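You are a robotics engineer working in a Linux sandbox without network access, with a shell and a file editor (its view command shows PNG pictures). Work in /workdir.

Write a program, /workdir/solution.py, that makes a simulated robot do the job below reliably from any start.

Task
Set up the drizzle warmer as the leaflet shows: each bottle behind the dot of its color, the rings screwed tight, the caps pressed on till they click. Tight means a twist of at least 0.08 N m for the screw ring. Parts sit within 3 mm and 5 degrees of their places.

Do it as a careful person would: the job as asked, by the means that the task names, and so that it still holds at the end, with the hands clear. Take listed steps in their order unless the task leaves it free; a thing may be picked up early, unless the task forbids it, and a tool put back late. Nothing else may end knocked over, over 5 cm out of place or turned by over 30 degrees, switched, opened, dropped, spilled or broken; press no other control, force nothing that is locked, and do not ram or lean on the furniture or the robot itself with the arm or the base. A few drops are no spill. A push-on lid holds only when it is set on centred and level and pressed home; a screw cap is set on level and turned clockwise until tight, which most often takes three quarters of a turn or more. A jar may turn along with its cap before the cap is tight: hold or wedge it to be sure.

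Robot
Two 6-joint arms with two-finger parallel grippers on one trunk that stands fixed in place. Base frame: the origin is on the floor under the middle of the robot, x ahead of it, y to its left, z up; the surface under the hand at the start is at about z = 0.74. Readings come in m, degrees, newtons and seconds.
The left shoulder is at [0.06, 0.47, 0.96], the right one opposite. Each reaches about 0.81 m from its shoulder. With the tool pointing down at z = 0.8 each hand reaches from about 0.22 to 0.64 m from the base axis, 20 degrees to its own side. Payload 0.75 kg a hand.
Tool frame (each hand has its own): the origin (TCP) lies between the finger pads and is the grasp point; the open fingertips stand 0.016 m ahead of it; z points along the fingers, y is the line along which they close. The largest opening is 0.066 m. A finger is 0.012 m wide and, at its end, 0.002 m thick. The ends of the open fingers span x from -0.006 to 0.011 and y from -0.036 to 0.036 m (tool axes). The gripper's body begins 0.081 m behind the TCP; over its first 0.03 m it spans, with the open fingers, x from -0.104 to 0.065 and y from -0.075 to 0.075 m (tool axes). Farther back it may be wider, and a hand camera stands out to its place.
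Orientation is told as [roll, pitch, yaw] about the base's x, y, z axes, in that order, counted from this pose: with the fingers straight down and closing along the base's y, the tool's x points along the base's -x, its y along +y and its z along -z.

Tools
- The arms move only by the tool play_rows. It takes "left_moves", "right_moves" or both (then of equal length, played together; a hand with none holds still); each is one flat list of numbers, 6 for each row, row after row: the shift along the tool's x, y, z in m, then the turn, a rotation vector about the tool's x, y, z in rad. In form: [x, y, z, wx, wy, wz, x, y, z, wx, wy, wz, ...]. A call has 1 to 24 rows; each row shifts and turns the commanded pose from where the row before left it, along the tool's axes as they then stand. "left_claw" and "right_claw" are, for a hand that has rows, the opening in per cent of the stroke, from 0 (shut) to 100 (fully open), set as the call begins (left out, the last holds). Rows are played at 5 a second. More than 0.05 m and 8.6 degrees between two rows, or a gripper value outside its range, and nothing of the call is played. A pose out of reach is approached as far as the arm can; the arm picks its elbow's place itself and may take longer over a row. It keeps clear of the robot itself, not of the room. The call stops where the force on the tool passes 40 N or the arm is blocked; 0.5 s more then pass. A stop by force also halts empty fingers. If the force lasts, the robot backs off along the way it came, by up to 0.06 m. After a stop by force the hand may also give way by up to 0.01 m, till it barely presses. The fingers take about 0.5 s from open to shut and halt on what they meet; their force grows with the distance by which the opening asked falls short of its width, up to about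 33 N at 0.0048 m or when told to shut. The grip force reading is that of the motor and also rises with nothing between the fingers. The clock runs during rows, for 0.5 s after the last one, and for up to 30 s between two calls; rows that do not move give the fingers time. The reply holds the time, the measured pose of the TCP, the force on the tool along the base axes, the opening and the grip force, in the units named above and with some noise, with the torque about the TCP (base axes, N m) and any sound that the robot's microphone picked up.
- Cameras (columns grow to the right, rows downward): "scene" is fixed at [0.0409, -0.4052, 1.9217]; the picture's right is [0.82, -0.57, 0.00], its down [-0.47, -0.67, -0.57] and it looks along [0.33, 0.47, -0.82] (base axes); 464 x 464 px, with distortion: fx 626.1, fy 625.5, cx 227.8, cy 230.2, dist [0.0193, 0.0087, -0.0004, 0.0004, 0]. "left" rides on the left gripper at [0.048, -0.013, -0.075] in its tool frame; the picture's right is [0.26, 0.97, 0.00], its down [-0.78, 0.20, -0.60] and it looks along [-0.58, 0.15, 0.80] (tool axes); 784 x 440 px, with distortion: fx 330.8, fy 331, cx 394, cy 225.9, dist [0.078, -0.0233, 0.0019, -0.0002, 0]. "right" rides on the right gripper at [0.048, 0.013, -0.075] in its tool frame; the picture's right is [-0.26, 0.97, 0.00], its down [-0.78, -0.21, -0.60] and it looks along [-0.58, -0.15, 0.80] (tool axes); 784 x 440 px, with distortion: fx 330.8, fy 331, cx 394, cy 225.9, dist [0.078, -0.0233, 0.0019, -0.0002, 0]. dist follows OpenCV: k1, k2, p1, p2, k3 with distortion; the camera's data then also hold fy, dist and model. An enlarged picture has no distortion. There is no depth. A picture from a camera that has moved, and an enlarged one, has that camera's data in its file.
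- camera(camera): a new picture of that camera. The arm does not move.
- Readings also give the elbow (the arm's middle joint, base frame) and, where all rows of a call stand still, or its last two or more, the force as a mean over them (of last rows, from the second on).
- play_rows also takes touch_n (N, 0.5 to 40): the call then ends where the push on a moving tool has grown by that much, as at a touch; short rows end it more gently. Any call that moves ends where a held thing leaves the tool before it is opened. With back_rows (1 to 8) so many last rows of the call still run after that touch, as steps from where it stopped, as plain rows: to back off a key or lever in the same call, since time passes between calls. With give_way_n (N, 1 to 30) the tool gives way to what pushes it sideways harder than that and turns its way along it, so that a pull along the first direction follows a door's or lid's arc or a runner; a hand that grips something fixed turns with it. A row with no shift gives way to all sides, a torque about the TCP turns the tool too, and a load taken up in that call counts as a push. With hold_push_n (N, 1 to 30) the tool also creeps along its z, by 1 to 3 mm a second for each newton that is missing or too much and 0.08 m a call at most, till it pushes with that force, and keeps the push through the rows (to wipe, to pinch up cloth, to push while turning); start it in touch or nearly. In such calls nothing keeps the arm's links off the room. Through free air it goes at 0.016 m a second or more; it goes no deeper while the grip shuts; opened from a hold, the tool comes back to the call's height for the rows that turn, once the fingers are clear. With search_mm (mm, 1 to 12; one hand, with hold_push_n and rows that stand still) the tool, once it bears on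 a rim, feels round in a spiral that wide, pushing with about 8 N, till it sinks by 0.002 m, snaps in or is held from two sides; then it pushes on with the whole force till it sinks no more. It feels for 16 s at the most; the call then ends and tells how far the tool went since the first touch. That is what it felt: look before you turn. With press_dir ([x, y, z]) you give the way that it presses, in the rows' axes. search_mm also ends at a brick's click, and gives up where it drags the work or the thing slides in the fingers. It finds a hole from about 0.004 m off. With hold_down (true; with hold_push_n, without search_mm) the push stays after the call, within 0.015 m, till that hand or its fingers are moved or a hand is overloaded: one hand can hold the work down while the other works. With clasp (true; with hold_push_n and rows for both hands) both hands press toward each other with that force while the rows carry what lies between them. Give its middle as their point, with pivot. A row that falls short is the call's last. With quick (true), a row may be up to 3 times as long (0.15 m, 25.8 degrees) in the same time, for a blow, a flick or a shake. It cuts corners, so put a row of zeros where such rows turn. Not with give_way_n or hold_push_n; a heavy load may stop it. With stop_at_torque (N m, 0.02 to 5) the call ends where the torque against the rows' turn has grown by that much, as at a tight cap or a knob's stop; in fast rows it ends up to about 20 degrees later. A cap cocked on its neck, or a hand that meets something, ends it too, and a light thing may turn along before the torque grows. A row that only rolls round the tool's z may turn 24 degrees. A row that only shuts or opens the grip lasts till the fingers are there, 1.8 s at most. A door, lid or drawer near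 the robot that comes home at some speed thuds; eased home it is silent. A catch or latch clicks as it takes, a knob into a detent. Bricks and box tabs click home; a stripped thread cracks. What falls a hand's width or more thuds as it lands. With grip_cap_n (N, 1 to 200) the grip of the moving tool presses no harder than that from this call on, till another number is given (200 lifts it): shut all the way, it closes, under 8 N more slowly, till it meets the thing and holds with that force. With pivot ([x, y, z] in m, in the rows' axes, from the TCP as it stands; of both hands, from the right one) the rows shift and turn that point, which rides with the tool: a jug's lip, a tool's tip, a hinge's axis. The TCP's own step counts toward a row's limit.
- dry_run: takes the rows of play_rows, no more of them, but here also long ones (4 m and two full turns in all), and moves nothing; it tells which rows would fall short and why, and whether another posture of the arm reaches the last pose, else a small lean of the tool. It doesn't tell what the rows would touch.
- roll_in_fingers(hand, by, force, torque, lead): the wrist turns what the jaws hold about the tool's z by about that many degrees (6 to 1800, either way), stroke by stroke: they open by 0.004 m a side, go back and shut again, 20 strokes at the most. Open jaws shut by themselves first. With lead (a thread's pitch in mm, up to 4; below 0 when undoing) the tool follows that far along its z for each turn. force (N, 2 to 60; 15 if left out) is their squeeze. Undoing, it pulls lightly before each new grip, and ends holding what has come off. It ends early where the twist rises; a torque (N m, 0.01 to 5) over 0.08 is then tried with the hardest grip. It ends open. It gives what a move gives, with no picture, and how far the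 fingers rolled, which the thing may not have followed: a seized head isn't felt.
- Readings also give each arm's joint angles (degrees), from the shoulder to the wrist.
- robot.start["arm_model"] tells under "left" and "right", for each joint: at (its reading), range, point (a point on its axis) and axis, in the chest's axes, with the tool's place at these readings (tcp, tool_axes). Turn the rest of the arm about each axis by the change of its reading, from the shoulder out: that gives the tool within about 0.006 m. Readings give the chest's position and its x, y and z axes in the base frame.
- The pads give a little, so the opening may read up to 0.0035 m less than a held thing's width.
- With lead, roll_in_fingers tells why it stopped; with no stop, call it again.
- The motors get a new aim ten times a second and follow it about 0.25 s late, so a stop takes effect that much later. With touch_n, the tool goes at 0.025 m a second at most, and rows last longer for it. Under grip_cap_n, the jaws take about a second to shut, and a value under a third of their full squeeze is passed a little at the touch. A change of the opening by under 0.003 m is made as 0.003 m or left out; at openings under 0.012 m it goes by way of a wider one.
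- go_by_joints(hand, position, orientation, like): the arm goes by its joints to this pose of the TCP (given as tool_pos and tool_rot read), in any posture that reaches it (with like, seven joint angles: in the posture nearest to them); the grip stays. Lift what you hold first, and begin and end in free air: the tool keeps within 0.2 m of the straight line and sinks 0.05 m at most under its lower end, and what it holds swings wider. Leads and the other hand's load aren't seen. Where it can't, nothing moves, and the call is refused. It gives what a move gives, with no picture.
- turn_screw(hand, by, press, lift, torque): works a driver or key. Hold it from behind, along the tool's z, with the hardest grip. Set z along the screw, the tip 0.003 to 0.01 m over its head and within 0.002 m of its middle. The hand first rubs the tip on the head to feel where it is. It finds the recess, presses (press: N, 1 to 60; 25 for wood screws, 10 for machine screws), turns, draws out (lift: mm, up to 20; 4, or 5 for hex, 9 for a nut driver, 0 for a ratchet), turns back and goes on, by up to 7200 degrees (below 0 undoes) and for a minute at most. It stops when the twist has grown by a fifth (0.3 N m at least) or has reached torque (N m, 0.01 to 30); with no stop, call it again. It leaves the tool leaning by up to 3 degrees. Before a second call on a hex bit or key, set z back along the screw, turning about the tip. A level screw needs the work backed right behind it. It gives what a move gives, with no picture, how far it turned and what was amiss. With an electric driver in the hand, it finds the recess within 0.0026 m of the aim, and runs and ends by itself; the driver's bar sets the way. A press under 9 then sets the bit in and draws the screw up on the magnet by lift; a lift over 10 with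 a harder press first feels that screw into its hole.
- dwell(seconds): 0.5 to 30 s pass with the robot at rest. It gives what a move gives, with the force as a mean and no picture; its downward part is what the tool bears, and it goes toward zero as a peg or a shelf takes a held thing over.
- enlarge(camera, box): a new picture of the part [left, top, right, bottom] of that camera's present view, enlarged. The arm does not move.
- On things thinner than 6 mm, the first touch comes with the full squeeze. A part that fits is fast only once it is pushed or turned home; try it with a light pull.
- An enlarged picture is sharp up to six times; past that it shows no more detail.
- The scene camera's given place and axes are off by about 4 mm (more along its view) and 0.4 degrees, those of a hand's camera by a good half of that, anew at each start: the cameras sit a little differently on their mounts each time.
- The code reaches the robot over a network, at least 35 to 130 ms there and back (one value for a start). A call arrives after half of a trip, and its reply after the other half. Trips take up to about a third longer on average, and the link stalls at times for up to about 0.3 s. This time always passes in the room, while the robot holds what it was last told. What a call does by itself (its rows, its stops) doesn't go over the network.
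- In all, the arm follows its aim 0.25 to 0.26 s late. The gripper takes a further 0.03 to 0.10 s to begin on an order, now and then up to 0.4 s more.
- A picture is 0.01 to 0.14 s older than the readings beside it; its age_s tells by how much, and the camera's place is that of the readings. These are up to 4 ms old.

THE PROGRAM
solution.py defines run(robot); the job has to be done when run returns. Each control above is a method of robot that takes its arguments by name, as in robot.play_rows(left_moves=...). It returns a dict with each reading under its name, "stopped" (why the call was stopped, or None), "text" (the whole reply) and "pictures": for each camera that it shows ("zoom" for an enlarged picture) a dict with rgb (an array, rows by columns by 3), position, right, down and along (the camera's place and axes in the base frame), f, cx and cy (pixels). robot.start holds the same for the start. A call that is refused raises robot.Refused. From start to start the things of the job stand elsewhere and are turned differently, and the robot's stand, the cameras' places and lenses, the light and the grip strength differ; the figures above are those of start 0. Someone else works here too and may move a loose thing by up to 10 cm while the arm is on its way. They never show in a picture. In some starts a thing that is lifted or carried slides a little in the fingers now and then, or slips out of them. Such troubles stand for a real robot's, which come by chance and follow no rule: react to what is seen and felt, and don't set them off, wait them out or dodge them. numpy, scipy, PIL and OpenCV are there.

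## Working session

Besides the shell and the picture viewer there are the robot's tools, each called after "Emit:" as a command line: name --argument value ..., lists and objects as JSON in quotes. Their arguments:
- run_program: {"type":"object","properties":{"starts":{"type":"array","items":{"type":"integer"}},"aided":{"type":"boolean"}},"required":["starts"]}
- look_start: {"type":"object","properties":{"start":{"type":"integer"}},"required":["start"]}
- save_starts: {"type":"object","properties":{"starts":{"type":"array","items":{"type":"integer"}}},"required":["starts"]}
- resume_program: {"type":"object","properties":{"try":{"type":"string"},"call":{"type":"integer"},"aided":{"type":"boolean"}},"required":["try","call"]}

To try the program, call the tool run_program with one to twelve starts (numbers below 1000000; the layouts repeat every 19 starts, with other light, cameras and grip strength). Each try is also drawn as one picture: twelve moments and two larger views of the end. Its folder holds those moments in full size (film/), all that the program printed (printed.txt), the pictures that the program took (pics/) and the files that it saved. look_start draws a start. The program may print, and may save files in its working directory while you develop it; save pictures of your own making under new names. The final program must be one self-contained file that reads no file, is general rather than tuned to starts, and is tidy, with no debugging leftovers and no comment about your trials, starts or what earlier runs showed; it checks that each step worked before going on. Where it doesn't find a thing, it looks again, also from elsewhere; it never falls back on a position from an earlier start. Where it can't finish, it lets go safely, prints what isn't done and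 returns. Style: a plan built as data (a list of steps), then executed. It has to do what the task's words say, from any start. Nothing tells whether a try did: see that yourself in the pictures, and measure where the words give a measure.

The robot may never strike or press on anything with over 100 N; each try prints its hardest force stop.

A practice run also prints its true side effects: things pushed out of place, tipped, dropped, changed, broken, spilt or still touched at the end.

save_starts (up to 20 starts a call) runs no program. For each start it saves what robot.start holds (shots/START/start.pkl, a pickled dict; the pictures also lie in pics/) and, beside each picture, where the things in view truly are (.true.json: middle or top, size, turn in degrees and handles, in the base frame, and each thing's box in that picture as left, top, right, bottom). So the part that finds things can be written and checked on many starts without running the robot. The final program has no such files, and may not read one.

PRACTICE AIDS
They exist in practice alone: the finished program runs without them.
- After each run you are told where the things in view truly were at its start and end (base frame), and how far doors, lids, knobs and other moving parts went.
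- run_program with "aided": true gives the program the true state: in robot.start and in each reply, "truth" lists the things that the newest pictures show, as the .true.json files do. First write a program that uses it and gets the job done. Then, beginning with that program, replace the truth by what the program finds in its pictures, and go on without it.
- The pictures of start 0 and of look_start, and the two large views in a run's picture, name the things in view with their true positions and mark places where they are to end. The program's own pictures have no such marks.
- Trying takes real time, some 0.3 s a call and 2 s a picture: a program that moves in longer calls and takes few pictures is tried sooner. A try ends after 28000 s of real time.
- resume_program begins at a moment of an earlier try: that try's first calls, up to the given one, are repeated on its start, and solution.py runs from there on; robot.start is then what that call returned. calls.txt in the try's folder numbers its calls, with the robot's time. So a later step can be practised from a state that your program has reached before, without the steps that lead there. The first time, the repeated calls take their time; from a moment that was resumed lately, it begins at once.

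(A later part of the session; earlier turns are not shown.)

```bash
cd /workdir && cat src/30_arm.py src/25_view.py
```

```text
# ---------------------------------------------------------------------------------------------
# One arm: calibrated pose, motion with friction compensation, gripper and camera
# ---------------------------------------------------------------------------------------------

STROKE = 0.066
ROW_SHIFT, ROW_TURN, ROW_SPIN, MAX_ROWS = 0.048, 8.3 * DEG, 23 * DEG, 24
CAMERA_PLACE = np.array([0.048, -0.013, -0.075])
# Six joint offsets, four sags per unit of torque, then shift and turn of the camera and of the arm's foot.
ERROR_SPREAD = np.r_[[3 * DEG] * 6, np.array([0.02, 0.05, 0.1, 0.1]) * DEG,
                     [3 * MM] * 3, [0.3 * DEG] * 3, [2 * MM] * 3, [0.2 * DEG] * 3]
# A joint rests short of its aim by: a bias, a share of its load, and friction without and with load.
LAG_GUESS = np.array([[0, 0, 0.17, 0], [0, -0.11, 0.1, 0.08], [0, -0.09, 0.15, 0.06],
                      [0, 0, 0.1, 0], [0, 0, 0.15, 0], [0, 0, 0.15, 0]]) * DEG
LAG_SPREAD = np.array([0.1, 0.04, 0.1, 0.03]) * DEG
LAG_NOISE = 0.12 * DEG
DROP_BIAS = np.array([0, -0.15, -0.15, 0, 0, 0]) * DEG
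BLOCKED = 4 * MM
RUN_UP = np.array([0, 1.6, 2.2, 0, 1.2, 0]) * DEG
RUN_UP_HEIGHT, SHOULDER_SHARE = 10 * MM, 0.75


class Lag:
    """How far each joint rests short of its aim; learnt from the arm's own moves."""

    def __init__(self, linkage, bias=np.zeros(6)):
        self.linkage, self.fit = linkage, LAG_GUESS + np.outer(bias, [1, 0, 0, 0])
        self.normal, self.moment = np.tile(np.diag(LAG_SPREAD ** -2.0), (6, 1, 1)), self.fit * LAG_SPREAD ** -2.0

    def terms(self, q, ways):
        load = self.linkage.gravity(q)
        return np.c_[np.ones(6), load, ways, ways * abs(load)]

    def __call__(self, q, ways):
        return (self.terms(q, ways) * self.fit).sum(1)

    def learn(self, q, ways, lag):
        terms = self.terms(q, ways)
        for j in np.nonzero((ways != 0) & (abs(lag - self(q, ways)) < DEG))[0]:
            self.normal[j] += np.outer(terms[j], terms[j]) / LAG_NOISE ** 2
            self.moment[j] += terms[j] * lag[j] / LAG_NOISE ** 2
            self.fit[j] = np.linalg.solve(self.normal[j], self.moment[j])


class Arm(Linkage):
    def __init__(self, robot, side):
        start, model = robot.start, robot.start["arm_model"][side]
        super().__init__(np.array(start["chest position"]).round(3) + model["point"][1])
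        self.robot, self.side = robot, side
        mirror = 1 if side == "left" else -1
        self.signs = np.array([-mirror, 1, 1, -mirror, 1, -mirror])
        self.errors, self.finger_sights, self.table_tint = np.zeros(len(ERROR_SPREAD)), [], None
        self.load, self.parked, self.shunned = None, False, []
        self.read(start)
        self.aim = self.pose(self.q)
        picture = start["pictures"][side]
        axes = np.array([picture[k] for k in ("right", "down", "along")]).T
        self.mount = frame(CAMERA_PLACE * [1, mirror, 1], turn(rotvec(self.aim[:3, :3].T @ axes)))
        self.picture_size = np.array(picture["rgb"].shape[1::-1])
        self.lens = View(picture, self)
        self.lag, self.drop_lag, self.trim = Lag(self), Lag(self, DROP_BIAS), np.zeros(6)

    # -- state

    def read(self, reply):
        """Takes in a reply; the rounded joint and tool readings are merged into one posture."""
        self.reply = reply
        q = np.delete(reply[f"{self.side}_joint angles"], 2) * self.signs * DEG
        axes = Rotation.from_euler("xyz", reply[f"{self.side}_tool_rot"], degrees=True).as_matrix()
        miss = difference(frame(reply[f"{self.side}_tool_pos"], axes @ DOWN), self.pose(q))
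        weights = np.array([1 / (0.1 * MM)] * 3 + [1 / (0.1 * DEG)] * 3)
        slope = self.jacobian(q) * weights[:, None]
        self.q = q + np.linalg.solve(slope.T @ slope + np.eye(6) / (0.1 * DEG) ** 2, slope.T @ (miss * weights))
        self.opening = reply[f"{self.side}_width"]

    def joint_errors(self, q, errors):
        return errors[:6] + np.r_[0, errors[6:10], 0] * self.gravity(q)

    def stand(self, errors):
        return shifted(swung(np.eye(4), self.shoulder, errors[19:]), errors[16:19])

    def tool_pose(self, q, errors):
        return self.stand(errors) @ self.pose(q + self.joint_errors(q, errors))

    def camera_pose(self, q, errors):
        return self.tool_pose(q, errors) @ nudged(self.mount, errors[10:16])

    def sight_fingers(self, views):
        """Notes where the edges of the open fingers show; this pins the camera to the tool."""
        fits = [Fit(FINGERTIPS, v.tool, [v], freedoms((3, 3, 3), (0.2, 0.2, 0.2), v.tool[:3, :3])) for v in views]
        places = np.array([apply(inverse(fit.pose), view.eye) for fit, view in zip(fits, views)])
        for fit, place in zip(fits, places):
            if fit.support > 0.6 and norm(place - np.median(places, axis=0)) < 0.6 * MM:
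                outline = fit.outlines[0]
                gaps, clear = outline.nearest_edges(2)
                weights = (clear > 0.7) * (abs(gaps) < 0.8) / (0.2 * np.sqrt(len(gaps)))
                self.finger_sights.append((apply(inverse(fit.pose), outline.points),
                                           outline.normals * weights[:, None],
                                           outline.spots + gaps[:, None] * outline.normals))

    def fingertip_misses(self, errors):
        into_camera = inverse(nudged(self.mount, errors[10:16]))
        return np.concatenate([[0]] + [((self.lens.pixels(apply(into_camera, points)) - spots) * normals).sum(1)
                                       for points, normals, spots in self.finger_sights])

    @property
    def here(self):
        """The tool's true pose."""
        return self.tool_pose(self.q, self.errors)

    @property
    def twist(self):
        """The torque about the tool's z axis."""
        return abs(np.array(self.reply[f"{self.side}_wrist_torque"]) @ self.here[:3, 2])

    def readings_for(self, pose):
        q = self.joints(inverse(self.stand(self.errors)) @ pose)
        return q - self.joint_errors(q, self.errors)

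    # -- motion

    def take_reply(self, reply):
        """Takes in the reply to a move; returns False if the move was cut short."""
        self.read(reply)
        if reply["stopped"]:
            self.aim = self.pose(self.q)
        if self.load:
            self.load.follow(self)
        return not reply["stopped"]

    def play(self, aims, **options):
        """Sends the motors through these aims, one row each; returns False if the call was cut short."""
        rows, last = [], self.aim
        for pose in aims:
            twist = difference(pose, last)
            parts = int(max(norm(twist[:3]) / ROW_SHIFT, norm(twist[3:]) / ROW_TURN)) + 1
            for _ in range(parts):
                rows.append(np.r_[twist[:3] @ last[:3, :3], twist[3:] @ last[:3, :3]] / parts)
                last = nudged(last, twist / parts)
        self.aim = last
        for part in np.array_split(np.array(rows).round(7), -(-len(rows) // MAX_ROWS)):
            if not self.take_reply(self.robot.play_rows(**{f"{self.side}_moves": part.ravel().tolist()}, **options)):
                return False
        return True

    def spin(self, angle, step=ROW_SPIN, **options):
        """Turns the tool about its own z axis; returns False if the call was cut short."""
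        rows = min(int(abs(angle) / step) + 1, MAX_ROWS)
        self.aim = self.aim @ flat(0, 0, 0, angle)
        moves = [0, 0, 0, 0, 0, float(angle) / rows] * rows
        return self.take_reply(self.robot.play_rows(**{f"{self.side}_moves": moves}, **options))

    def jump(self, q):
        """Goes to a posture by the joints; afterwards the motors' aim is known exactly."""
        aim = self.pose(q)
        angles = Rotation.from_matrix(aim[:3, :3] @ DOWN).as_euler("xyz", degrees=True)
        try:
            reply = self.robot.go_by_joints(hand=self.side, position=aim[:3, 3].tolist(), orientation=angles.tolist(),
                                            like=np.insert(q * self.signs / DEG, 2, 0).tolist())
        except self.robot.Refused:
            start = self.joints(self.aim)
            return self.play([self.pose(between) for between in
                              np.linspace(start, q, int(abs(q - start).max() / (5 * DEG)) + 2)[1:]])
        self.aim = aim
        return self.take_reply(reply)

    def go(self, q):
        """Goes to a posture by the joints, leading each by what its friction holds back."""
        return self.jump(q + self.lag(q, np.sign(q - self.q) * (RUN_UP > 0)))

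    def rest(self):
        """Aims the motors at where the arm is, so that it presses on nothing."""
        self.jump(self.q + self.lag(self.q, np.zeros(6)))

    def follow(self, path, **options):
        """Follows a list of joint readings, each joint led by what its friction holds back."""
        aims, ways, anchor = [], np.zeros(6), self.q.copy()
        travel = np.ptp(np.vstack([self.q, path]), axis=0)
        for q in path:
            moved = (abs(q - anchor) > 0.03 * DEG) & (travel > 0.1 * DEG)
            ways = np.where(moved, np.sign(q - anchor), ways)
            anchor = np.where(moved, q, anchor)
            aims.append(self.pose(q + self.lag(q, ways)))
        self.play(aims, **options)
        return ways

    def line(self, start, end, pace):
        """Joint readings along a straight move that starts and ends gently."""
        twist = difference(end, start)
        rows = int(max(norm(twist[:3]) / pace, norm(twist[3:]) / (5.5 * DEG)) * 1.3) + 3
        return [self.readings_for(nudged(start, twist * s)) for s in eased(rows)]

    def through(self, poses, pace=6 * MM, **options):
        """Goes through some poses at an even, slow pace."""
        path = []
        for last, pose in zip([self.here, *poses], poses):
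            twist = difference(pose, last)
            rows = int(max(norm(twist[:3]) / pace, norm(twist[3:]) / (2.5 * DEG))) + 1
            path += [self.readings_for(nudged(last, twist * (k + 1) / rows)) for k in range(rows)]
        self.follow(path, **options)

    def lift(self, height):
        self.move(self.within_reach(shifted(self.here, Z * height)))

    def move(self, pose, pace=0.03):
        before = self.q
        ways = self.follow(self.line(self.here, pose, pace))
        self.lag.learn(self.q, np.where(abs(self.q - before) > 2.5 * DEG, ways, 0), self.joints(self.aim) - self.q)

    def slide(self, step, shares=(0.6, 0.9, 1.0), **options):
        """Shifts the motors' aim without turning it."""
        return self.play([shifted(self.aim, step * share) for share in shares], **options)

    def miss(self, pose, point):
        """From where a point of the tool is to where `pose` puts it."""
        return apply(pose, point) - apply(self.here, point)

    def drop(self, pose, top):
        """Comes down from `top` in one brisk move, after a run-up that takes the slack out of the joints.

        The tool nods a little about what it holds, so that the shoulder, which sticks most, keeps moving.
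        """
        goal, start = self.readings_for(pose), self.readings_for(top)
        slope = self.jacobian(start)
        lever = top[:3, :3] @ (self.load.hold[:3, 3] if self.load else FINGERTIP)
        sink, nod = np.linalg.solve(slope, np.c_[np.r_[-Z, 0, 0, 0], np.r_[np.cross(lever, slope[3:, 1]), slope[3:, 1]]]).T
        nod *= max(-SHOULDER_SHARE / slope[2, 1] - sink[1], 0) / max(nod[1], 0.5)
        start -= nod * min(top[2, 3] - pose[2, 3], 25 * MM)
        ways = np.where(sink + nod < 0, -1, 1) * (RUN_UP > 0)
        back = -ways * RUN_UP
        back[1] += min((RUN_UP_HEIGHT - slope[2] @ back) / slope[2, 1], 0)
        lead = self.drop_lag(goal, ways) + self.trim
        for q in (start + back, start, goal):
            self.jump(q + lead)
        return ways

    def settle(self, pose, top, point=np.zeros(3), tolerance=0.6 * MM, afresh=True):
        """Drops onto a pose in free air, trimming the joints until a point of the tool lands right."""
        if afresh:
            self.trim = np.zeros(6)
        for gain in (0.9, 0.7, 0.5, 0.0):
            ways = self.drop(pose, top)
            miss = self.miss(pose, point)
            if not afresh and miss[2] < -BLOCKED:
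                break
            self.trim += gain * (self.readings_for(pose) - self.q) * (0.5 if norm(miss) < tolerance else 1)
            if miss[2] > -BLOCKED:
                self.trim += self.drop_lag(self.q, ways)
                self.drop_lag.learn(self.q, ways, self.joints(self.aim) - self.q)
                self.trim -= self.drop_lag(self.q, ways)
            if norm(miss) < tolerance:
                break

    def lower(self, pose, point=np.zeros(3), press=4 * MM, stride=4 * MM):
        """Goes down to a pose, or until the aim is `press` farther than the tool; returns the height left."""
        owed = 0.0
        while True:
            miss = self.miss(pose, point)
            if miss[2] > -0.4 * MM or owed > press:
                return -miss[2]
            step = min(stride, max(-miss[2], 1 * MM))
            if not self.slide(np.r_[np.clip(miss[:2], -MM, MM) * (owed < press / 2), -step], (0.5, 1.0)):
                return -self.miss(pose, point)[2]
            owed = max(owed + step - (self.miss(pose, point)[2] - miss[2]), 0)

    def grip(self, opening, force=200, rows=1):
        self.play([self.aim] * rows, grip_cap_n=force,
                  **{f"{self.side}_claw": float(np.clip(100 * opening / STROKE, 0, 100))})

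    # -- camera

    def look(self, points=None, margin=0.0):
        """A picture, enlarged as far as it still shows these points with a margin round them."""
        if points is not None:
            local = apply(inverse(self.camera_pose(self.q, self.errors)), np.reshape(points, (-1, 3)))
            spots, border = self.lens.pixels(local), margin * self.lens.focal[0] / np.maximum(local[:, 2:], 0.05)
            low, high = (spots - border).min(0), (spots + border).max(0)
            half = self.picture_size / 2 * max(((high - low) / self.picture_size).max(), 1 / 5)
            if half[0] < 0.4 * self.picture_size[0]:
                middle = np.clip((low + high) / 2, half, self.picture_size - half)
                box = np.r_[middle - half, middle + half].round().astype(int).tolist()
                return View(self.robot.enlarge(camera=self.side, box=box)["pictures"]["zoom"], self)
        return View(self.robot.camera(camera=self.side)["pictures"][self.side], self)


def eased(rows):
    """Shares of the way at the end of each row, slow over the first two and the last three rows."""
    index = np.arange(rows)
    speed = np.minimum(np.minimum((index + 1) / 2, ((rows - index) / 3) ** 1.5), 1)
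    return np.cumsum(speed) / speed.sum()


# ---------------------------------------------------------------------------------------------
# Pictures
# ---------------------------------------------------------------------------------------------

class View:
    """A picture with its lens and the calibrated pose of its camera."""

    def __init__(self, picture, arm=None):
        self.rgb = np.ascontiguousarray(picture["rgb"], np.uint8)
        self.size = np.array(self.rgb.shape[1::-1])
        self.focal = np.array([picture["f"], picture.get("fy", picture["f"])])
        self.centre = np.array([picture["cx"], picture["cy"]])
        self.bend = np.array(picture.get("dist", np.zeros(5)), float)
        self.arm, self.cache = arm, {}
        if arm:
            self.joints, self.opening = arm.q.copy(), arm.opening
            self.pose, self.tool = arm.camera_pose(arm.q, arm.errors), arm.here
        else:
            self.tool = None
            self.pose = frame(picture["position"],
                              np.array([picture[k] for k in ("right", "down", "along")]).T)

    @property
    def eye(self):
        return self.pose[:3, 3]

    def pixels(self, local):
        """Pixels of points given in the camera's frame."""
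        spot = local[..., :2] / np.maximum(local[..., 2:], 0.005)
        x, y = spot[..., 0], spot[..., 1]
        k1, k2, p1, p2, _ = self.bend
        square = np.minimum(x * x + y * y, 2.2)
        skew = np.stack([2 * p1 * x * y + p2 * (square + 2 * x * x),
                         p1 * (square + 2 * y * y) + 2 * p2 * x * y], -1)
        return (spot * (1 + k1 * square + k2 * square ** 2)[..., None] + skew) * self.focal + self.centre

    def project(self, points):
        return self.pixels((np.asarray(points) - self.eye) @ self.pose[:3, :3])

    def normalised(self, pixels):
        lens = np.array([[self.focal[0], 0, self.centre[0]], [0, self.focal[1], self.centre[1]], [0, 0, 1]])
        spots = np.asarray(pixels, float).reshape(-1, 1, 2)
        return cv2.undistortPointsIter(spots, lens, self.bend, None, None, (3, 20, 1e-8))[:, 0]

    def rays(self, pixels):
        spots = self.normalised(pixels)
        return unit(np.c_[spots, np.ones(len(spots))]) @ self.pose[:3, :3].T

    def at_height(self, pixels, height):
        rays = self.rays(pixels)
        return self.eye + rays * ((height - self.eye[2]) / np.minimum(rays[:, 2:], -0.02))

    def scale(self, point):
        """Pixels per metre at a point."""
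        return self.focal[0] / max((point - self.eye) @ self.pose[:3, 2], 0.02)

    def shows(self, points, border=0):
        spots = self.project(points)
        ahead = (np.asarray(points) - self.eye) @ self.pose[:3, 2] > 0.02
        return ahead & np.all((spots > border) & (spots < self.size - 1 - border), axis=-1)

    def behind_fingers(self, points, margin=0.8 * MM):
        """Whether a finger of the camera's own hand stands between points and the lens."""
        hidden = np.zeros(len(points), bool)
        if self.tool is None:
            return hidden
        for side, planes in itertools.product((1, -1), FINGER_PLANES):
            ends = apply(inverse(self.tool), np.vstack([self.eye, points])) * [1, side, 1] - Y * self.opening / 2
            heights = ends @ planes[:, :3].T + planes[:, 3] - margin
            rise = heights[1:] - heights[0]
            crossing = -heights[0] / np.where(abs(rise) < 1e-9, 1e-9, rise)
            enters = np.where(rise < 0, crossing, 0).max(1)
            leaves = np.where(rise >= 0, crossing, 1).min(1)
            hidden |= np.maximum(enters, 0) < np.minimum(leaves, 1)
        return hidden

    @property
    def fingers(self):
        """Mask of the pixels that the camera's own fingers cover, or nearly."""
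        if "fingers" not in self.cache:
            grid = np.stack(np.meshgrid(*(np.arange(2, n, 4) for n in self.size)), -1)
            hidden = self.behind_fingers(self.eye + self.rays(grid), 2.5 * MM).reshape(grid.shape[:2])
            self.cache["fingers"] = cv2.resize(hidden.astype(np.uint8), tuple(self.size), interpolation=0) > 0
        return self.cache["fingers"]

    @property
    def colours(self):
        """The logarithm of the slightly smoothed picture."""
        if "colours" not in self.cache:
            self.cache["colours"] = np.log(cv2.GaussianBlur(self.rgb.astype(np.float32), (0, 0), 0.8) + 12)
        return self.cache["colours"]

    def colours_at(self, points):
        u, v = np.clip(np.rint(self.project(points)), 0, self.size - 1).astype(int).T
        return self.colours[v, u]

    @property
    def faint(self):
        """Contrast per pixel at which an edge begins to stand out of this picture's grain."""
        if "faint" not in self.cache:
            smooth = np.log(cv2.GaussianBlur(self.rgb.astype(np.float32), (0, 0), 1.0) + 20)
            grain = np.linalg.norm(np.diff(smooth[::3], axis=1), axis=2)
            self.cache["faint"] = 0.008 + 1.5 * float(np.percentile(grain, 35))
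        return self.cache["faint"]
```

```bash
cd /workdir && cat src/46_find.py src/50_terrain.py src/55_route.py
```

```text
# ---------------------------------------------------------------------------------------------
# Finding things
# ---------------------------------------------------------------------------------------------

class Thing:
    """A part of the kit. `support` tells how well its outline was seen, `slot` which dot it belongs to."""

    def __init__(self, kind, pose, support=1.0):
        self.kind, self.pose, self.support = kind, pose, support
        self.slot, self.placed, self.lost = None, False, False

    @property
    def points(self):
        return apply(self.pose, self.kind.shape.surface)

    @property
    def middle(self):
        return apply(self.pose, Z * self.kind.shape.height / 2)

    @property
    def solid(self):
        return self.kind.shape, self.pose

    def covers(self, points, margin=0.0):
        """Whether points lie over the thing's bounding box, grown by a margin."""
        shape, offset = self.kind.shape, (np.asarray(points) - self.middle) * [1, 1, 0]
        if lean_of(self.pose) % np.pi < 20 * DEG and not self.kind.period:
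            return np.linalg.norm(offset, axis=-1) < shape.radius + margin
        return np.all(abs(offset @ self.pose[:3, :3]) < np.r_[shape.half, shape.height / 2] + margin, axis=-1)


def best_views(views, point, count, steep=0.0):
    """The views that show a point largest and most steeply."""
    def worth(view):
        shown = view.shows(point, 10) and not view.behind_fingers(point[None])[0]
        rise = unit(view.eye - point)[2]
        return shown * (rise > steep) * min(view.scale(point), 3000) * rise ** 2
    return [view for view in sorted(views, key=worth, reverse=True)[:count] if worth(view) > 0]


def on_table(thing, shift):
    """Freedoms of a thing that rests on the table, `shift` mm from where it is thought to be."""
    shape, standing = thing.kind.shape, abs(thing.pose[2, 2]) > 0.9
    spin = 0 if standing and not thing.kind.period else 0.08 * shift / max(shape.radius, shape.height / 2)
    return freedoms((shift, shift, 0.3), (0, 0, spin), lever=-thing.pose[:3, 2] * shape.height / 2)


def righted(thing, views):
    """A thing's pose; for a cap whose dark mouth shows at the wrong end, that pose turned end for end."""
    if thing.kind.name != "cap":
        return thing.pose
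    votes, circle = 0.0, np.c_[np.cos(AROUND), np.sin(AROUND), np.zeros(len(AROUND))][::6]
    for view, (level, way) in itertools.product(views, ((0, -1), (CAP.height, 1))):
        end = apply(thing.pose, Z * level)
        facing = way * unit(view.eye - end) @ thing.pose[:3, 2]
        if facing > 0.35 and view.shows(end, 10) and not view.behind_fingers(end[None])[0]:
            inner, outer = (np.median(view.colours_at(apply(thing.pose, Z * level + circle * radius)).mean(1))
                            for radius in (2 * MM, 5.4 * MM))
            votes += way * facing * min(view.scale(end) / 2000, 1) * (np.clip(outer - inner, 0, 0.6) - 0.3)
    return thing.pose @ frame(Z * CAP.height, turn(Y * np.pi)) if votes > 0.04 else thing.pose


def solids_round(thing, things):
    """The other things that may hide some of this one."""
    return [other.solid for other in things
            if other is not thing and other.covers(thing.middle, thing.kind.shape.radius + 0.04)]


class Search:
    """Looks for things on a patch of the table by matching their outlines as seen from above."""

    def __init__(self, views, grid):
        self.views, self.grid, self.fields = views, grid, {}
        self.close = grid.cell < MM
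        self.bare, self.seen = bare_map(views, grid)
        self.open = grid.grown((self.bare < 0.9) & (self.seen > 0.2), 8 * MM)
        self.ruled_out = np.zeros(grid.shape, bool)

    def rule_out(self, cells):
        self.ruled_out |= cells
        self.open &= ~cells

    def field(self, level, blur):
        if level not in self.fields:
            self.fields[level] = edge_field(self.views, self.grid, TABLE + level * 3 * MM)
        field = self.fields[level] * ~self.ruled_out
        return blur * (cv2.GaussianBlur(field.real, (0, 0), 0.7 * blur) + 1j * cv2.GaussianBlur(field.imag, (0, 0), 0.7 * blur))

    def guesses(self, kind, rest, count):
        """The poses at which the outline of a kind, resting this way, matches best."""
        shape, grid = kind.shape, self.grid
        eye = apply(inverse(rest), [1e-4, 1e-4, 5])
        edges = shape.edges(eye, 1.5 * MM)
        points, tangents = (np.vstack([edge[k] for edge in edges]) for k in (0, 1))
        shown = np.nonzero(~shape.hides(points, eye) & (abs(tangents @ rest[2, :3]) < 0.8))[0]
        shown = shown[np.linspace(0, len(shown) - 1, min(len(shown), 70)).astype(int)]
        points, angles = apply(rest, points[shown]), heading((tangents[shown] @ rest[:3, :3].T).T)
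        levels, level = np.unique(np.rint(points[:, 2] / (3 * MM)).astype(int), return_inverse=True)
        stride = 3 if shape.radius > 0.1 else 2 if shape.height > 0.05 else 1
        period = kind.period if abs(rest[2, 2]) > 0.9 else 2 * np.pi
        reach = np.linalg.norm(points[:, :2], axis=1).max()
        pad = int(reach / grid.cell) + 2
        fields = np.array([np.pad(self.field(k, stride), pad) for k in levels], np.complex64)
        rows, columns = np.nonzero(self.open[::stride, ::stride])
        centres = (rows * stride + pad) * fields.shape[2] + columns * stride + pad
        yaws = np.linspace(0, period, int(period * reach / (1.5 * (stride + 0.5) * grid.cell)) + 1, endpoint=False)
        scores = np.zeros((len(yaws), len(centres)), np.float32)
        for score, yaw in zip(scores, yaws):
            steps = np.rint(points @ turn(Z * yaw).T / grid.cell).astype(int)
            for k, (dx, dy, _), angle in zip(level, steps, angles + yaw):
                score -= (fields[k].take(centres + dy * fields.shape[2] + dx) * np.complex64(np.exp(-2j * angle))).real
        best, found = scores.max(0, initial=0) / len(points), []
        while len(found) < count and best.max(initial=0) > 0.02:
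            k = best.argmax()
            place = grid.floor[rows[k] * stride, columns[k] * stride]
            found.append(flat(*place, yaws[scores[:, k].argmax()]) @ rest)
            best[np.hypot(rows - rows[k], columns - columns[k]) * stride * grid.cell < 0.7 * shape.half.min()] = 0
        return found

    def tint_share(self, kind, pose):
        """How much of a thing's surface has the colour of its kind."""
        if kind.tint is None:
            return 1.0
        points = apply(pose, kind.shape.surface)
        points = points[points[:, 2] > points[:, 2].max() - 3 * MM]
        shares = []
        for view in best_views(self.views, points.mean(0), 4):
            tint = view.colours_at(points) - view.arm.table_tint
            tint -= tint.mean(1, keepdims=True)
            shares.append(np.mean((unit(tint) @ kind.tint > 0.93) & (np.linalg.norm(tint, axis=1) > 0.18)))
        return np.median(shares) if shares else 0.0

    def find(self, kind, known, count, rests=None):
        """Up to `count` things of a kind that are not among the known ones, the likeliest first."""
        for thing in known:
            self.rule_out(self.grid.under(thing, 4 * MM))
        fits, large = [], kind.shape.radius > 0.1
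        for rest in rests or kind.rests:
            for pose in self.guesses(kind, rest, count + (3 if kind.tint is not None or large else 8)):
                thing = Thing(kind, pose)
                if self.tint_share(kind, pose) > 0.25:
                    views = best_views(self.views, thing.middle, 5)
                    fit = Fit(kind.shape, pose, views, on_table(thing, 1.5), solids_round(thing, known), large or self.close)
                    fits.append(Thing(kind, righted(Thing(kind, fit.pose), views), fit.support))
        found = []
        for thing in sorted(fits, key=lambda thing: -thing.support):
            if not any(other.covers(thing.middle, 3 * MM) for other in found):
                found.append(thing)
        return found[:count]


# ---------------------------------------------------------------------------------------------
# Keeping clear of things
# ---------------------------------------------------------------------------------------------

AREA = Grid((0.16, -0.36), (0.8, 0.8), 1.25 * MM)
REACHES = np.array([0, 1, 2, 3, 5, 8, 12, 18, 26])
FAR = REACHES[-1] * AREA.cell


def lattice(*axes):
    return np.array(list(itertools.product(*axes))) * MM


FINGER_POINTS = np.vstack([
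    lattice(np.linspace(np.interp(z, (-71, -48, 16.4), (-31, -24, -0.9)), np.interp(z, (-50, -37, 16.4), (28, 20, 9.4)), 4),
            (np.interp(z, (-48, 16.4), (6, 0)), np.interp(z, (-48, 16.4), (29, 2))), [z])
    for z in (16.4, 13, 9, 4, -2, -9, -17, -26, -36, -47, -58, -70)])
PALM_POINTS = np.vstack([
    lattice((-31, -11, 9, 28), np.linspace(-80, 80, 9), (-72, -100)),
    lattice((28, 48, 68), (-25, -8, 8, 25), (-68, -95)),
    lattice(np.linspace(-120, -45, 5), (-35, -12, 12, 35), (-95, -145)),
    lattice((-35, 0, 35), (-35, 35), np.linspace(-120, -225, 5)),
    lattice((-40, 40), [0], np.linspace(-120, -225, 5))])
PALM_PAD, FOREARM_PAD, SWEEP_GAP = 1 * MM, 40 * MM, 16 * MM
STRAY = 0.11
TRUNK_FRONT, TRUNK_HEIGHT = 0.186, 98


def arm_points(arm, poses, opening, load=np.zeros((0, 3))):
    """Points on load, fingers, palm and forearm for every tool pose, and how thickly each is padded."""
    finger = FINGER_POINTS + Y * opening / 2
    hand = np.vstack([load, finger, finger * [1, -1, 1], PALM_POINTS])
    wrists, shares = arm.wrist(poses)[:, None], np.linspace(0, 1, 12)[:, None]
    forearm = wrists + shares * (arm.elbow(arm.joints(poses))[:, None] - wrists)
    pads = np.repeat([0, PALM_PAD, FOREARM_PAD], [len(load) + 2 * len(finger), len(PALM_POINTS), len(shares)])
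    return np.hstack([hand @ poses[:, :3, :3].transpose(0, 2, 1) + poses[:, None, :3, 3], forearm]), pads


class Terrain:
    """A map of how high things stand (in mm), from the robot's trunk to the wall on its left.

    A lost thing may lie anywhere near where it was last, and on top of anything there.
    """

    def __init__(self, clutter, things, wall):
        heights, self.wall = clutter.copy(), wall
        heights[AREA.floor[..., 0] < TRUNK_FRONT] = TRUNK_HEIGHT
        for thing in (thing for thing in things if not thing.lost):
            points = thing.points
            tops = np.ceil((points[:, 2] - TABLE) / MM)
            corners = np.rint((points[:, :2] - AREA.low) / AREA.cell * 8).astype(np.int32)
            own = np.zeros_like(heights)
            for top in np.arange(tops.max(), 0, -3)[::-1]:
                cv2.fillConvexPoly(own, cv2.convexHull(corners[tops > top - 3]), int(top), shift=3)
            heights = np.maximum(heights, own)
        for thing in (thing for thing in things if thing.lost):
            shape = thing.kind.shape
            heights[thing.covers(AREA.floor, STRAY)] += int(max(shape.height, min(2 * shape.radius, 0.07)) / MM)
        layers = []
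        for step in range(1, REACHES[-1] + 1):
            heights = cv2.dilate(heights, cv2.getStructuringElement(cv2.MORPH_CROSS if step % 3 else cv2.MORPH_RECT, (3, 3)))
            if step in REACHES:
                layers.append(heights)
        self.layers = np.stack(layers, -1)

    def gaps(self, points, wall_slack=0.0):
        """Distance from points to the nearest thing; beyond FAR only the height above things counts."""
        rows, columns = AREA.cells(points)
        gaps, tallest = self.wall + wall_slack - points[..., 1], self.layers[rows, columns, -1]
        near = (tallest > 0) & (points[..., 2] < TABLE + tallest * MM + 2 * FAR)
        tops = self.layers[rows[near], columns[near]]
        above = np.maximum(points[near][:, 2:] - TABLE - tops * MM, 0)
        gaps[near] = np.minimum(gaps[near], np.where(tops > 0, np.hypot(REACHES[:-1] * AREA.cell, above), 1).min(1))
        return gaps

    def room(self, arm, poses, opening):
        """For every tool pose, the arm's least clearance; that of the palm counts only half."""
        points, pads = arm_points(arm, poses, opening)
        points[..., 2] -= np.maximum(pads - PALM_PAD, 0)
        floor = points[..., 2] - TABLE
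        floor = np.where(pads > 0, floor, np.where(floor > 0.8 * MM, 1, 0))
        return ((np.minimum(self.gaps(points), floor) - np.minimum(pads, PALM_PAD)) * np.where(pads > 0, 0.55, 1)).min(1)

    def passable(self, arm, poses):
        """Whether the arm, as it is loaded, can sweep through these poses."""
        points, pads = arm_points(arm, poses, arm.opening, *([arm.load.points] if arm.load else []))
        points[..., 2] -= np.maximum(pads - PALM_PAD, 0)
        gaps = np.minimum(self.gaps(points, SWEEP_GAP), points[..., 2] - TABLE)
        return (gaps - np.minimum(pads, PALM_PAD)).min() > SWEEP_GAP


# ---------------------------------------------------------------------------------------------
# Choosing grasps, and where to set a part down in between when no single grasp will do
# ---------------------------------------------------------------------------------------------

SLACK = 12 * MM
STEEPEST = 53 * DEG
HOP_COST = 4.0


def opening_for(width):
    return min(width + SLACK, STROKE)


def strain(arm, poses):
    """How awkward every tool pose is for the arm; infinite if it is out of reach."""
    q = arm.joints(poses) - arm.errors[:6]
    margins = np.minimum(q - JOINT_LOW, JOINT_HIGH - q)
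    cost = (np.maximum(1 - margins / (25 * DEG), 0) ** 2).sum(1) * 2 + 0.15 * (q[:, [3, 5]] ** 2).sum(1)
    return np.where(margins.min(1) > 0, cost, np.inf)


def pose_costs(arm, poses, opening, terrain, rise):
    """What it costs to come straight down from `rise` onto every tool pose; near a failed one, more."""
    tilt = np.arccos(np.clip(-poses[:, 2, 2], -1, 1))
    raised = poses + frame(Z * rise) - np.eye(4)
    cost = np.maximum(strain(arm, poses), strain(arm, raised)) + (tilt / (35 * DEG)) ** 2
    for failed in arm.shunned:
        cost += 8 * np.exp(-((poses - failed) ** 2 * [3, 3, 3, 1000]).sum((1, 2)))
    fine = np.isfinite(cost)
    if fine.any():
        room = terrain.room(arm, poses[fine], opening)
        cost[fine] += np.where(room > 0, (np.maximum(9 * MM - room, 0) / (3.5 * MM)) ** 2, np.inf)
    return cost


class Choices:
    """For a part at one pose: the best hold of every family for every arm, and what it costs."""

    def __init__(self, arms, kind, pose, terrain, rise):
        self.pose = pose
        tools = pose @ kind.tools
        level = (-tools[:, 2, 2] > np.cos(STEEPEST)) & (abs(tools[:, 2, 1]) < np.sin(abs(wrap(kind.leans, np.pi / 2)) + 5 * DEG))
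        costs = np.full((len(arms), len(tools)), np.inf)
        for cost, arm in zip(costs, arms):
            for width in set(kind.widths[level]):
                some = level & (kind.widths == width)
                cost[some] = pose_costs(arm, tools[some], opening_for(width), terrain, rise)
        by_family = costs[:, kind.families]
        self.cost = by_family.min(2)
        self.hold = kind.families[np.arange(len(kind.families)), by_family.argmin(2)]


class Move:
    """One pick and put: `hold` takes the part; held as `final` is, it is to come to `target`.

    `station` is the pose in which it then comes to rest, or None if the target is its seat.
    """

    def __init__(self, thing, arm, hold, final, target, cost, station=None):
        self.thing, self.arm, self.hold, self.final = thing, arm, hold, final
        self.target, self.cost, self.station = target, cost, station


def route(arms, thing, start, finish, stations=(), may_arrive=True):
    """The first move on the cheapest way from `start` to `finish` (Choices), by way of any stations.

    At a station a part may be let go leaning by one pitch step; it then rocks onto its foot.
    """
    kind = thing.kind
    holding, makeshift, pitch = np.array([(hold.grip.cost, hold.grip.makeshift, hold.pitch)
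                                          for hold in (kind.holds[k] for k in kind.families[:, 0])]).T
    arrive = finish.cost + np.where(makeshift, np.inf, (pitch / (22 * DEG)) ** 2 + (pitch / (38 * DEG)) ** 6)
    ways = np.full((*arrive.shape, 1), np.inf)
    if stations:
        picks = np.array([station.cost for station in stations])
        puts = picks[..., kind.neighbours] + [0, 1.5, 1.5]
        for _ in range(3):
            ahead = (picks + holding + np.minimum(arrive, ways.min(2))).min((1, 2))
            ways = (puts + ahead[:, None, None, None] + HOP_COST).transpose(1, 2, 0, 3).reshape(*arrive.shape, -1)
    totals = start.cost + holding + np.array([arrive + (0 if may_arrive else np.inf), ways.min(2)])
    stops, a, family = np.unravel_index(totals.argmin(), totals.shape)
    hold = kind.holds[start.hold[a, family]]
    if not stops:
        return Move(thing, arms[a], hold, kind.holds[finish.hold[a, family]], finish.pose, totals.min())
    index, step = divmod(ways[a, family].argmin(), 3)
    station = stations[index]
    put = kind.holds[station.hold[a, kind.neighbours[family, step]]]
    final = next(h for h in (kind.holds[k] for k in kind.families[family]) if h.facing == put.facing)
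    return Move(thing, arms[a], hold, final, station.pose @ put.tool @ inverse(final.tool), totals.min(), station.pose)
```

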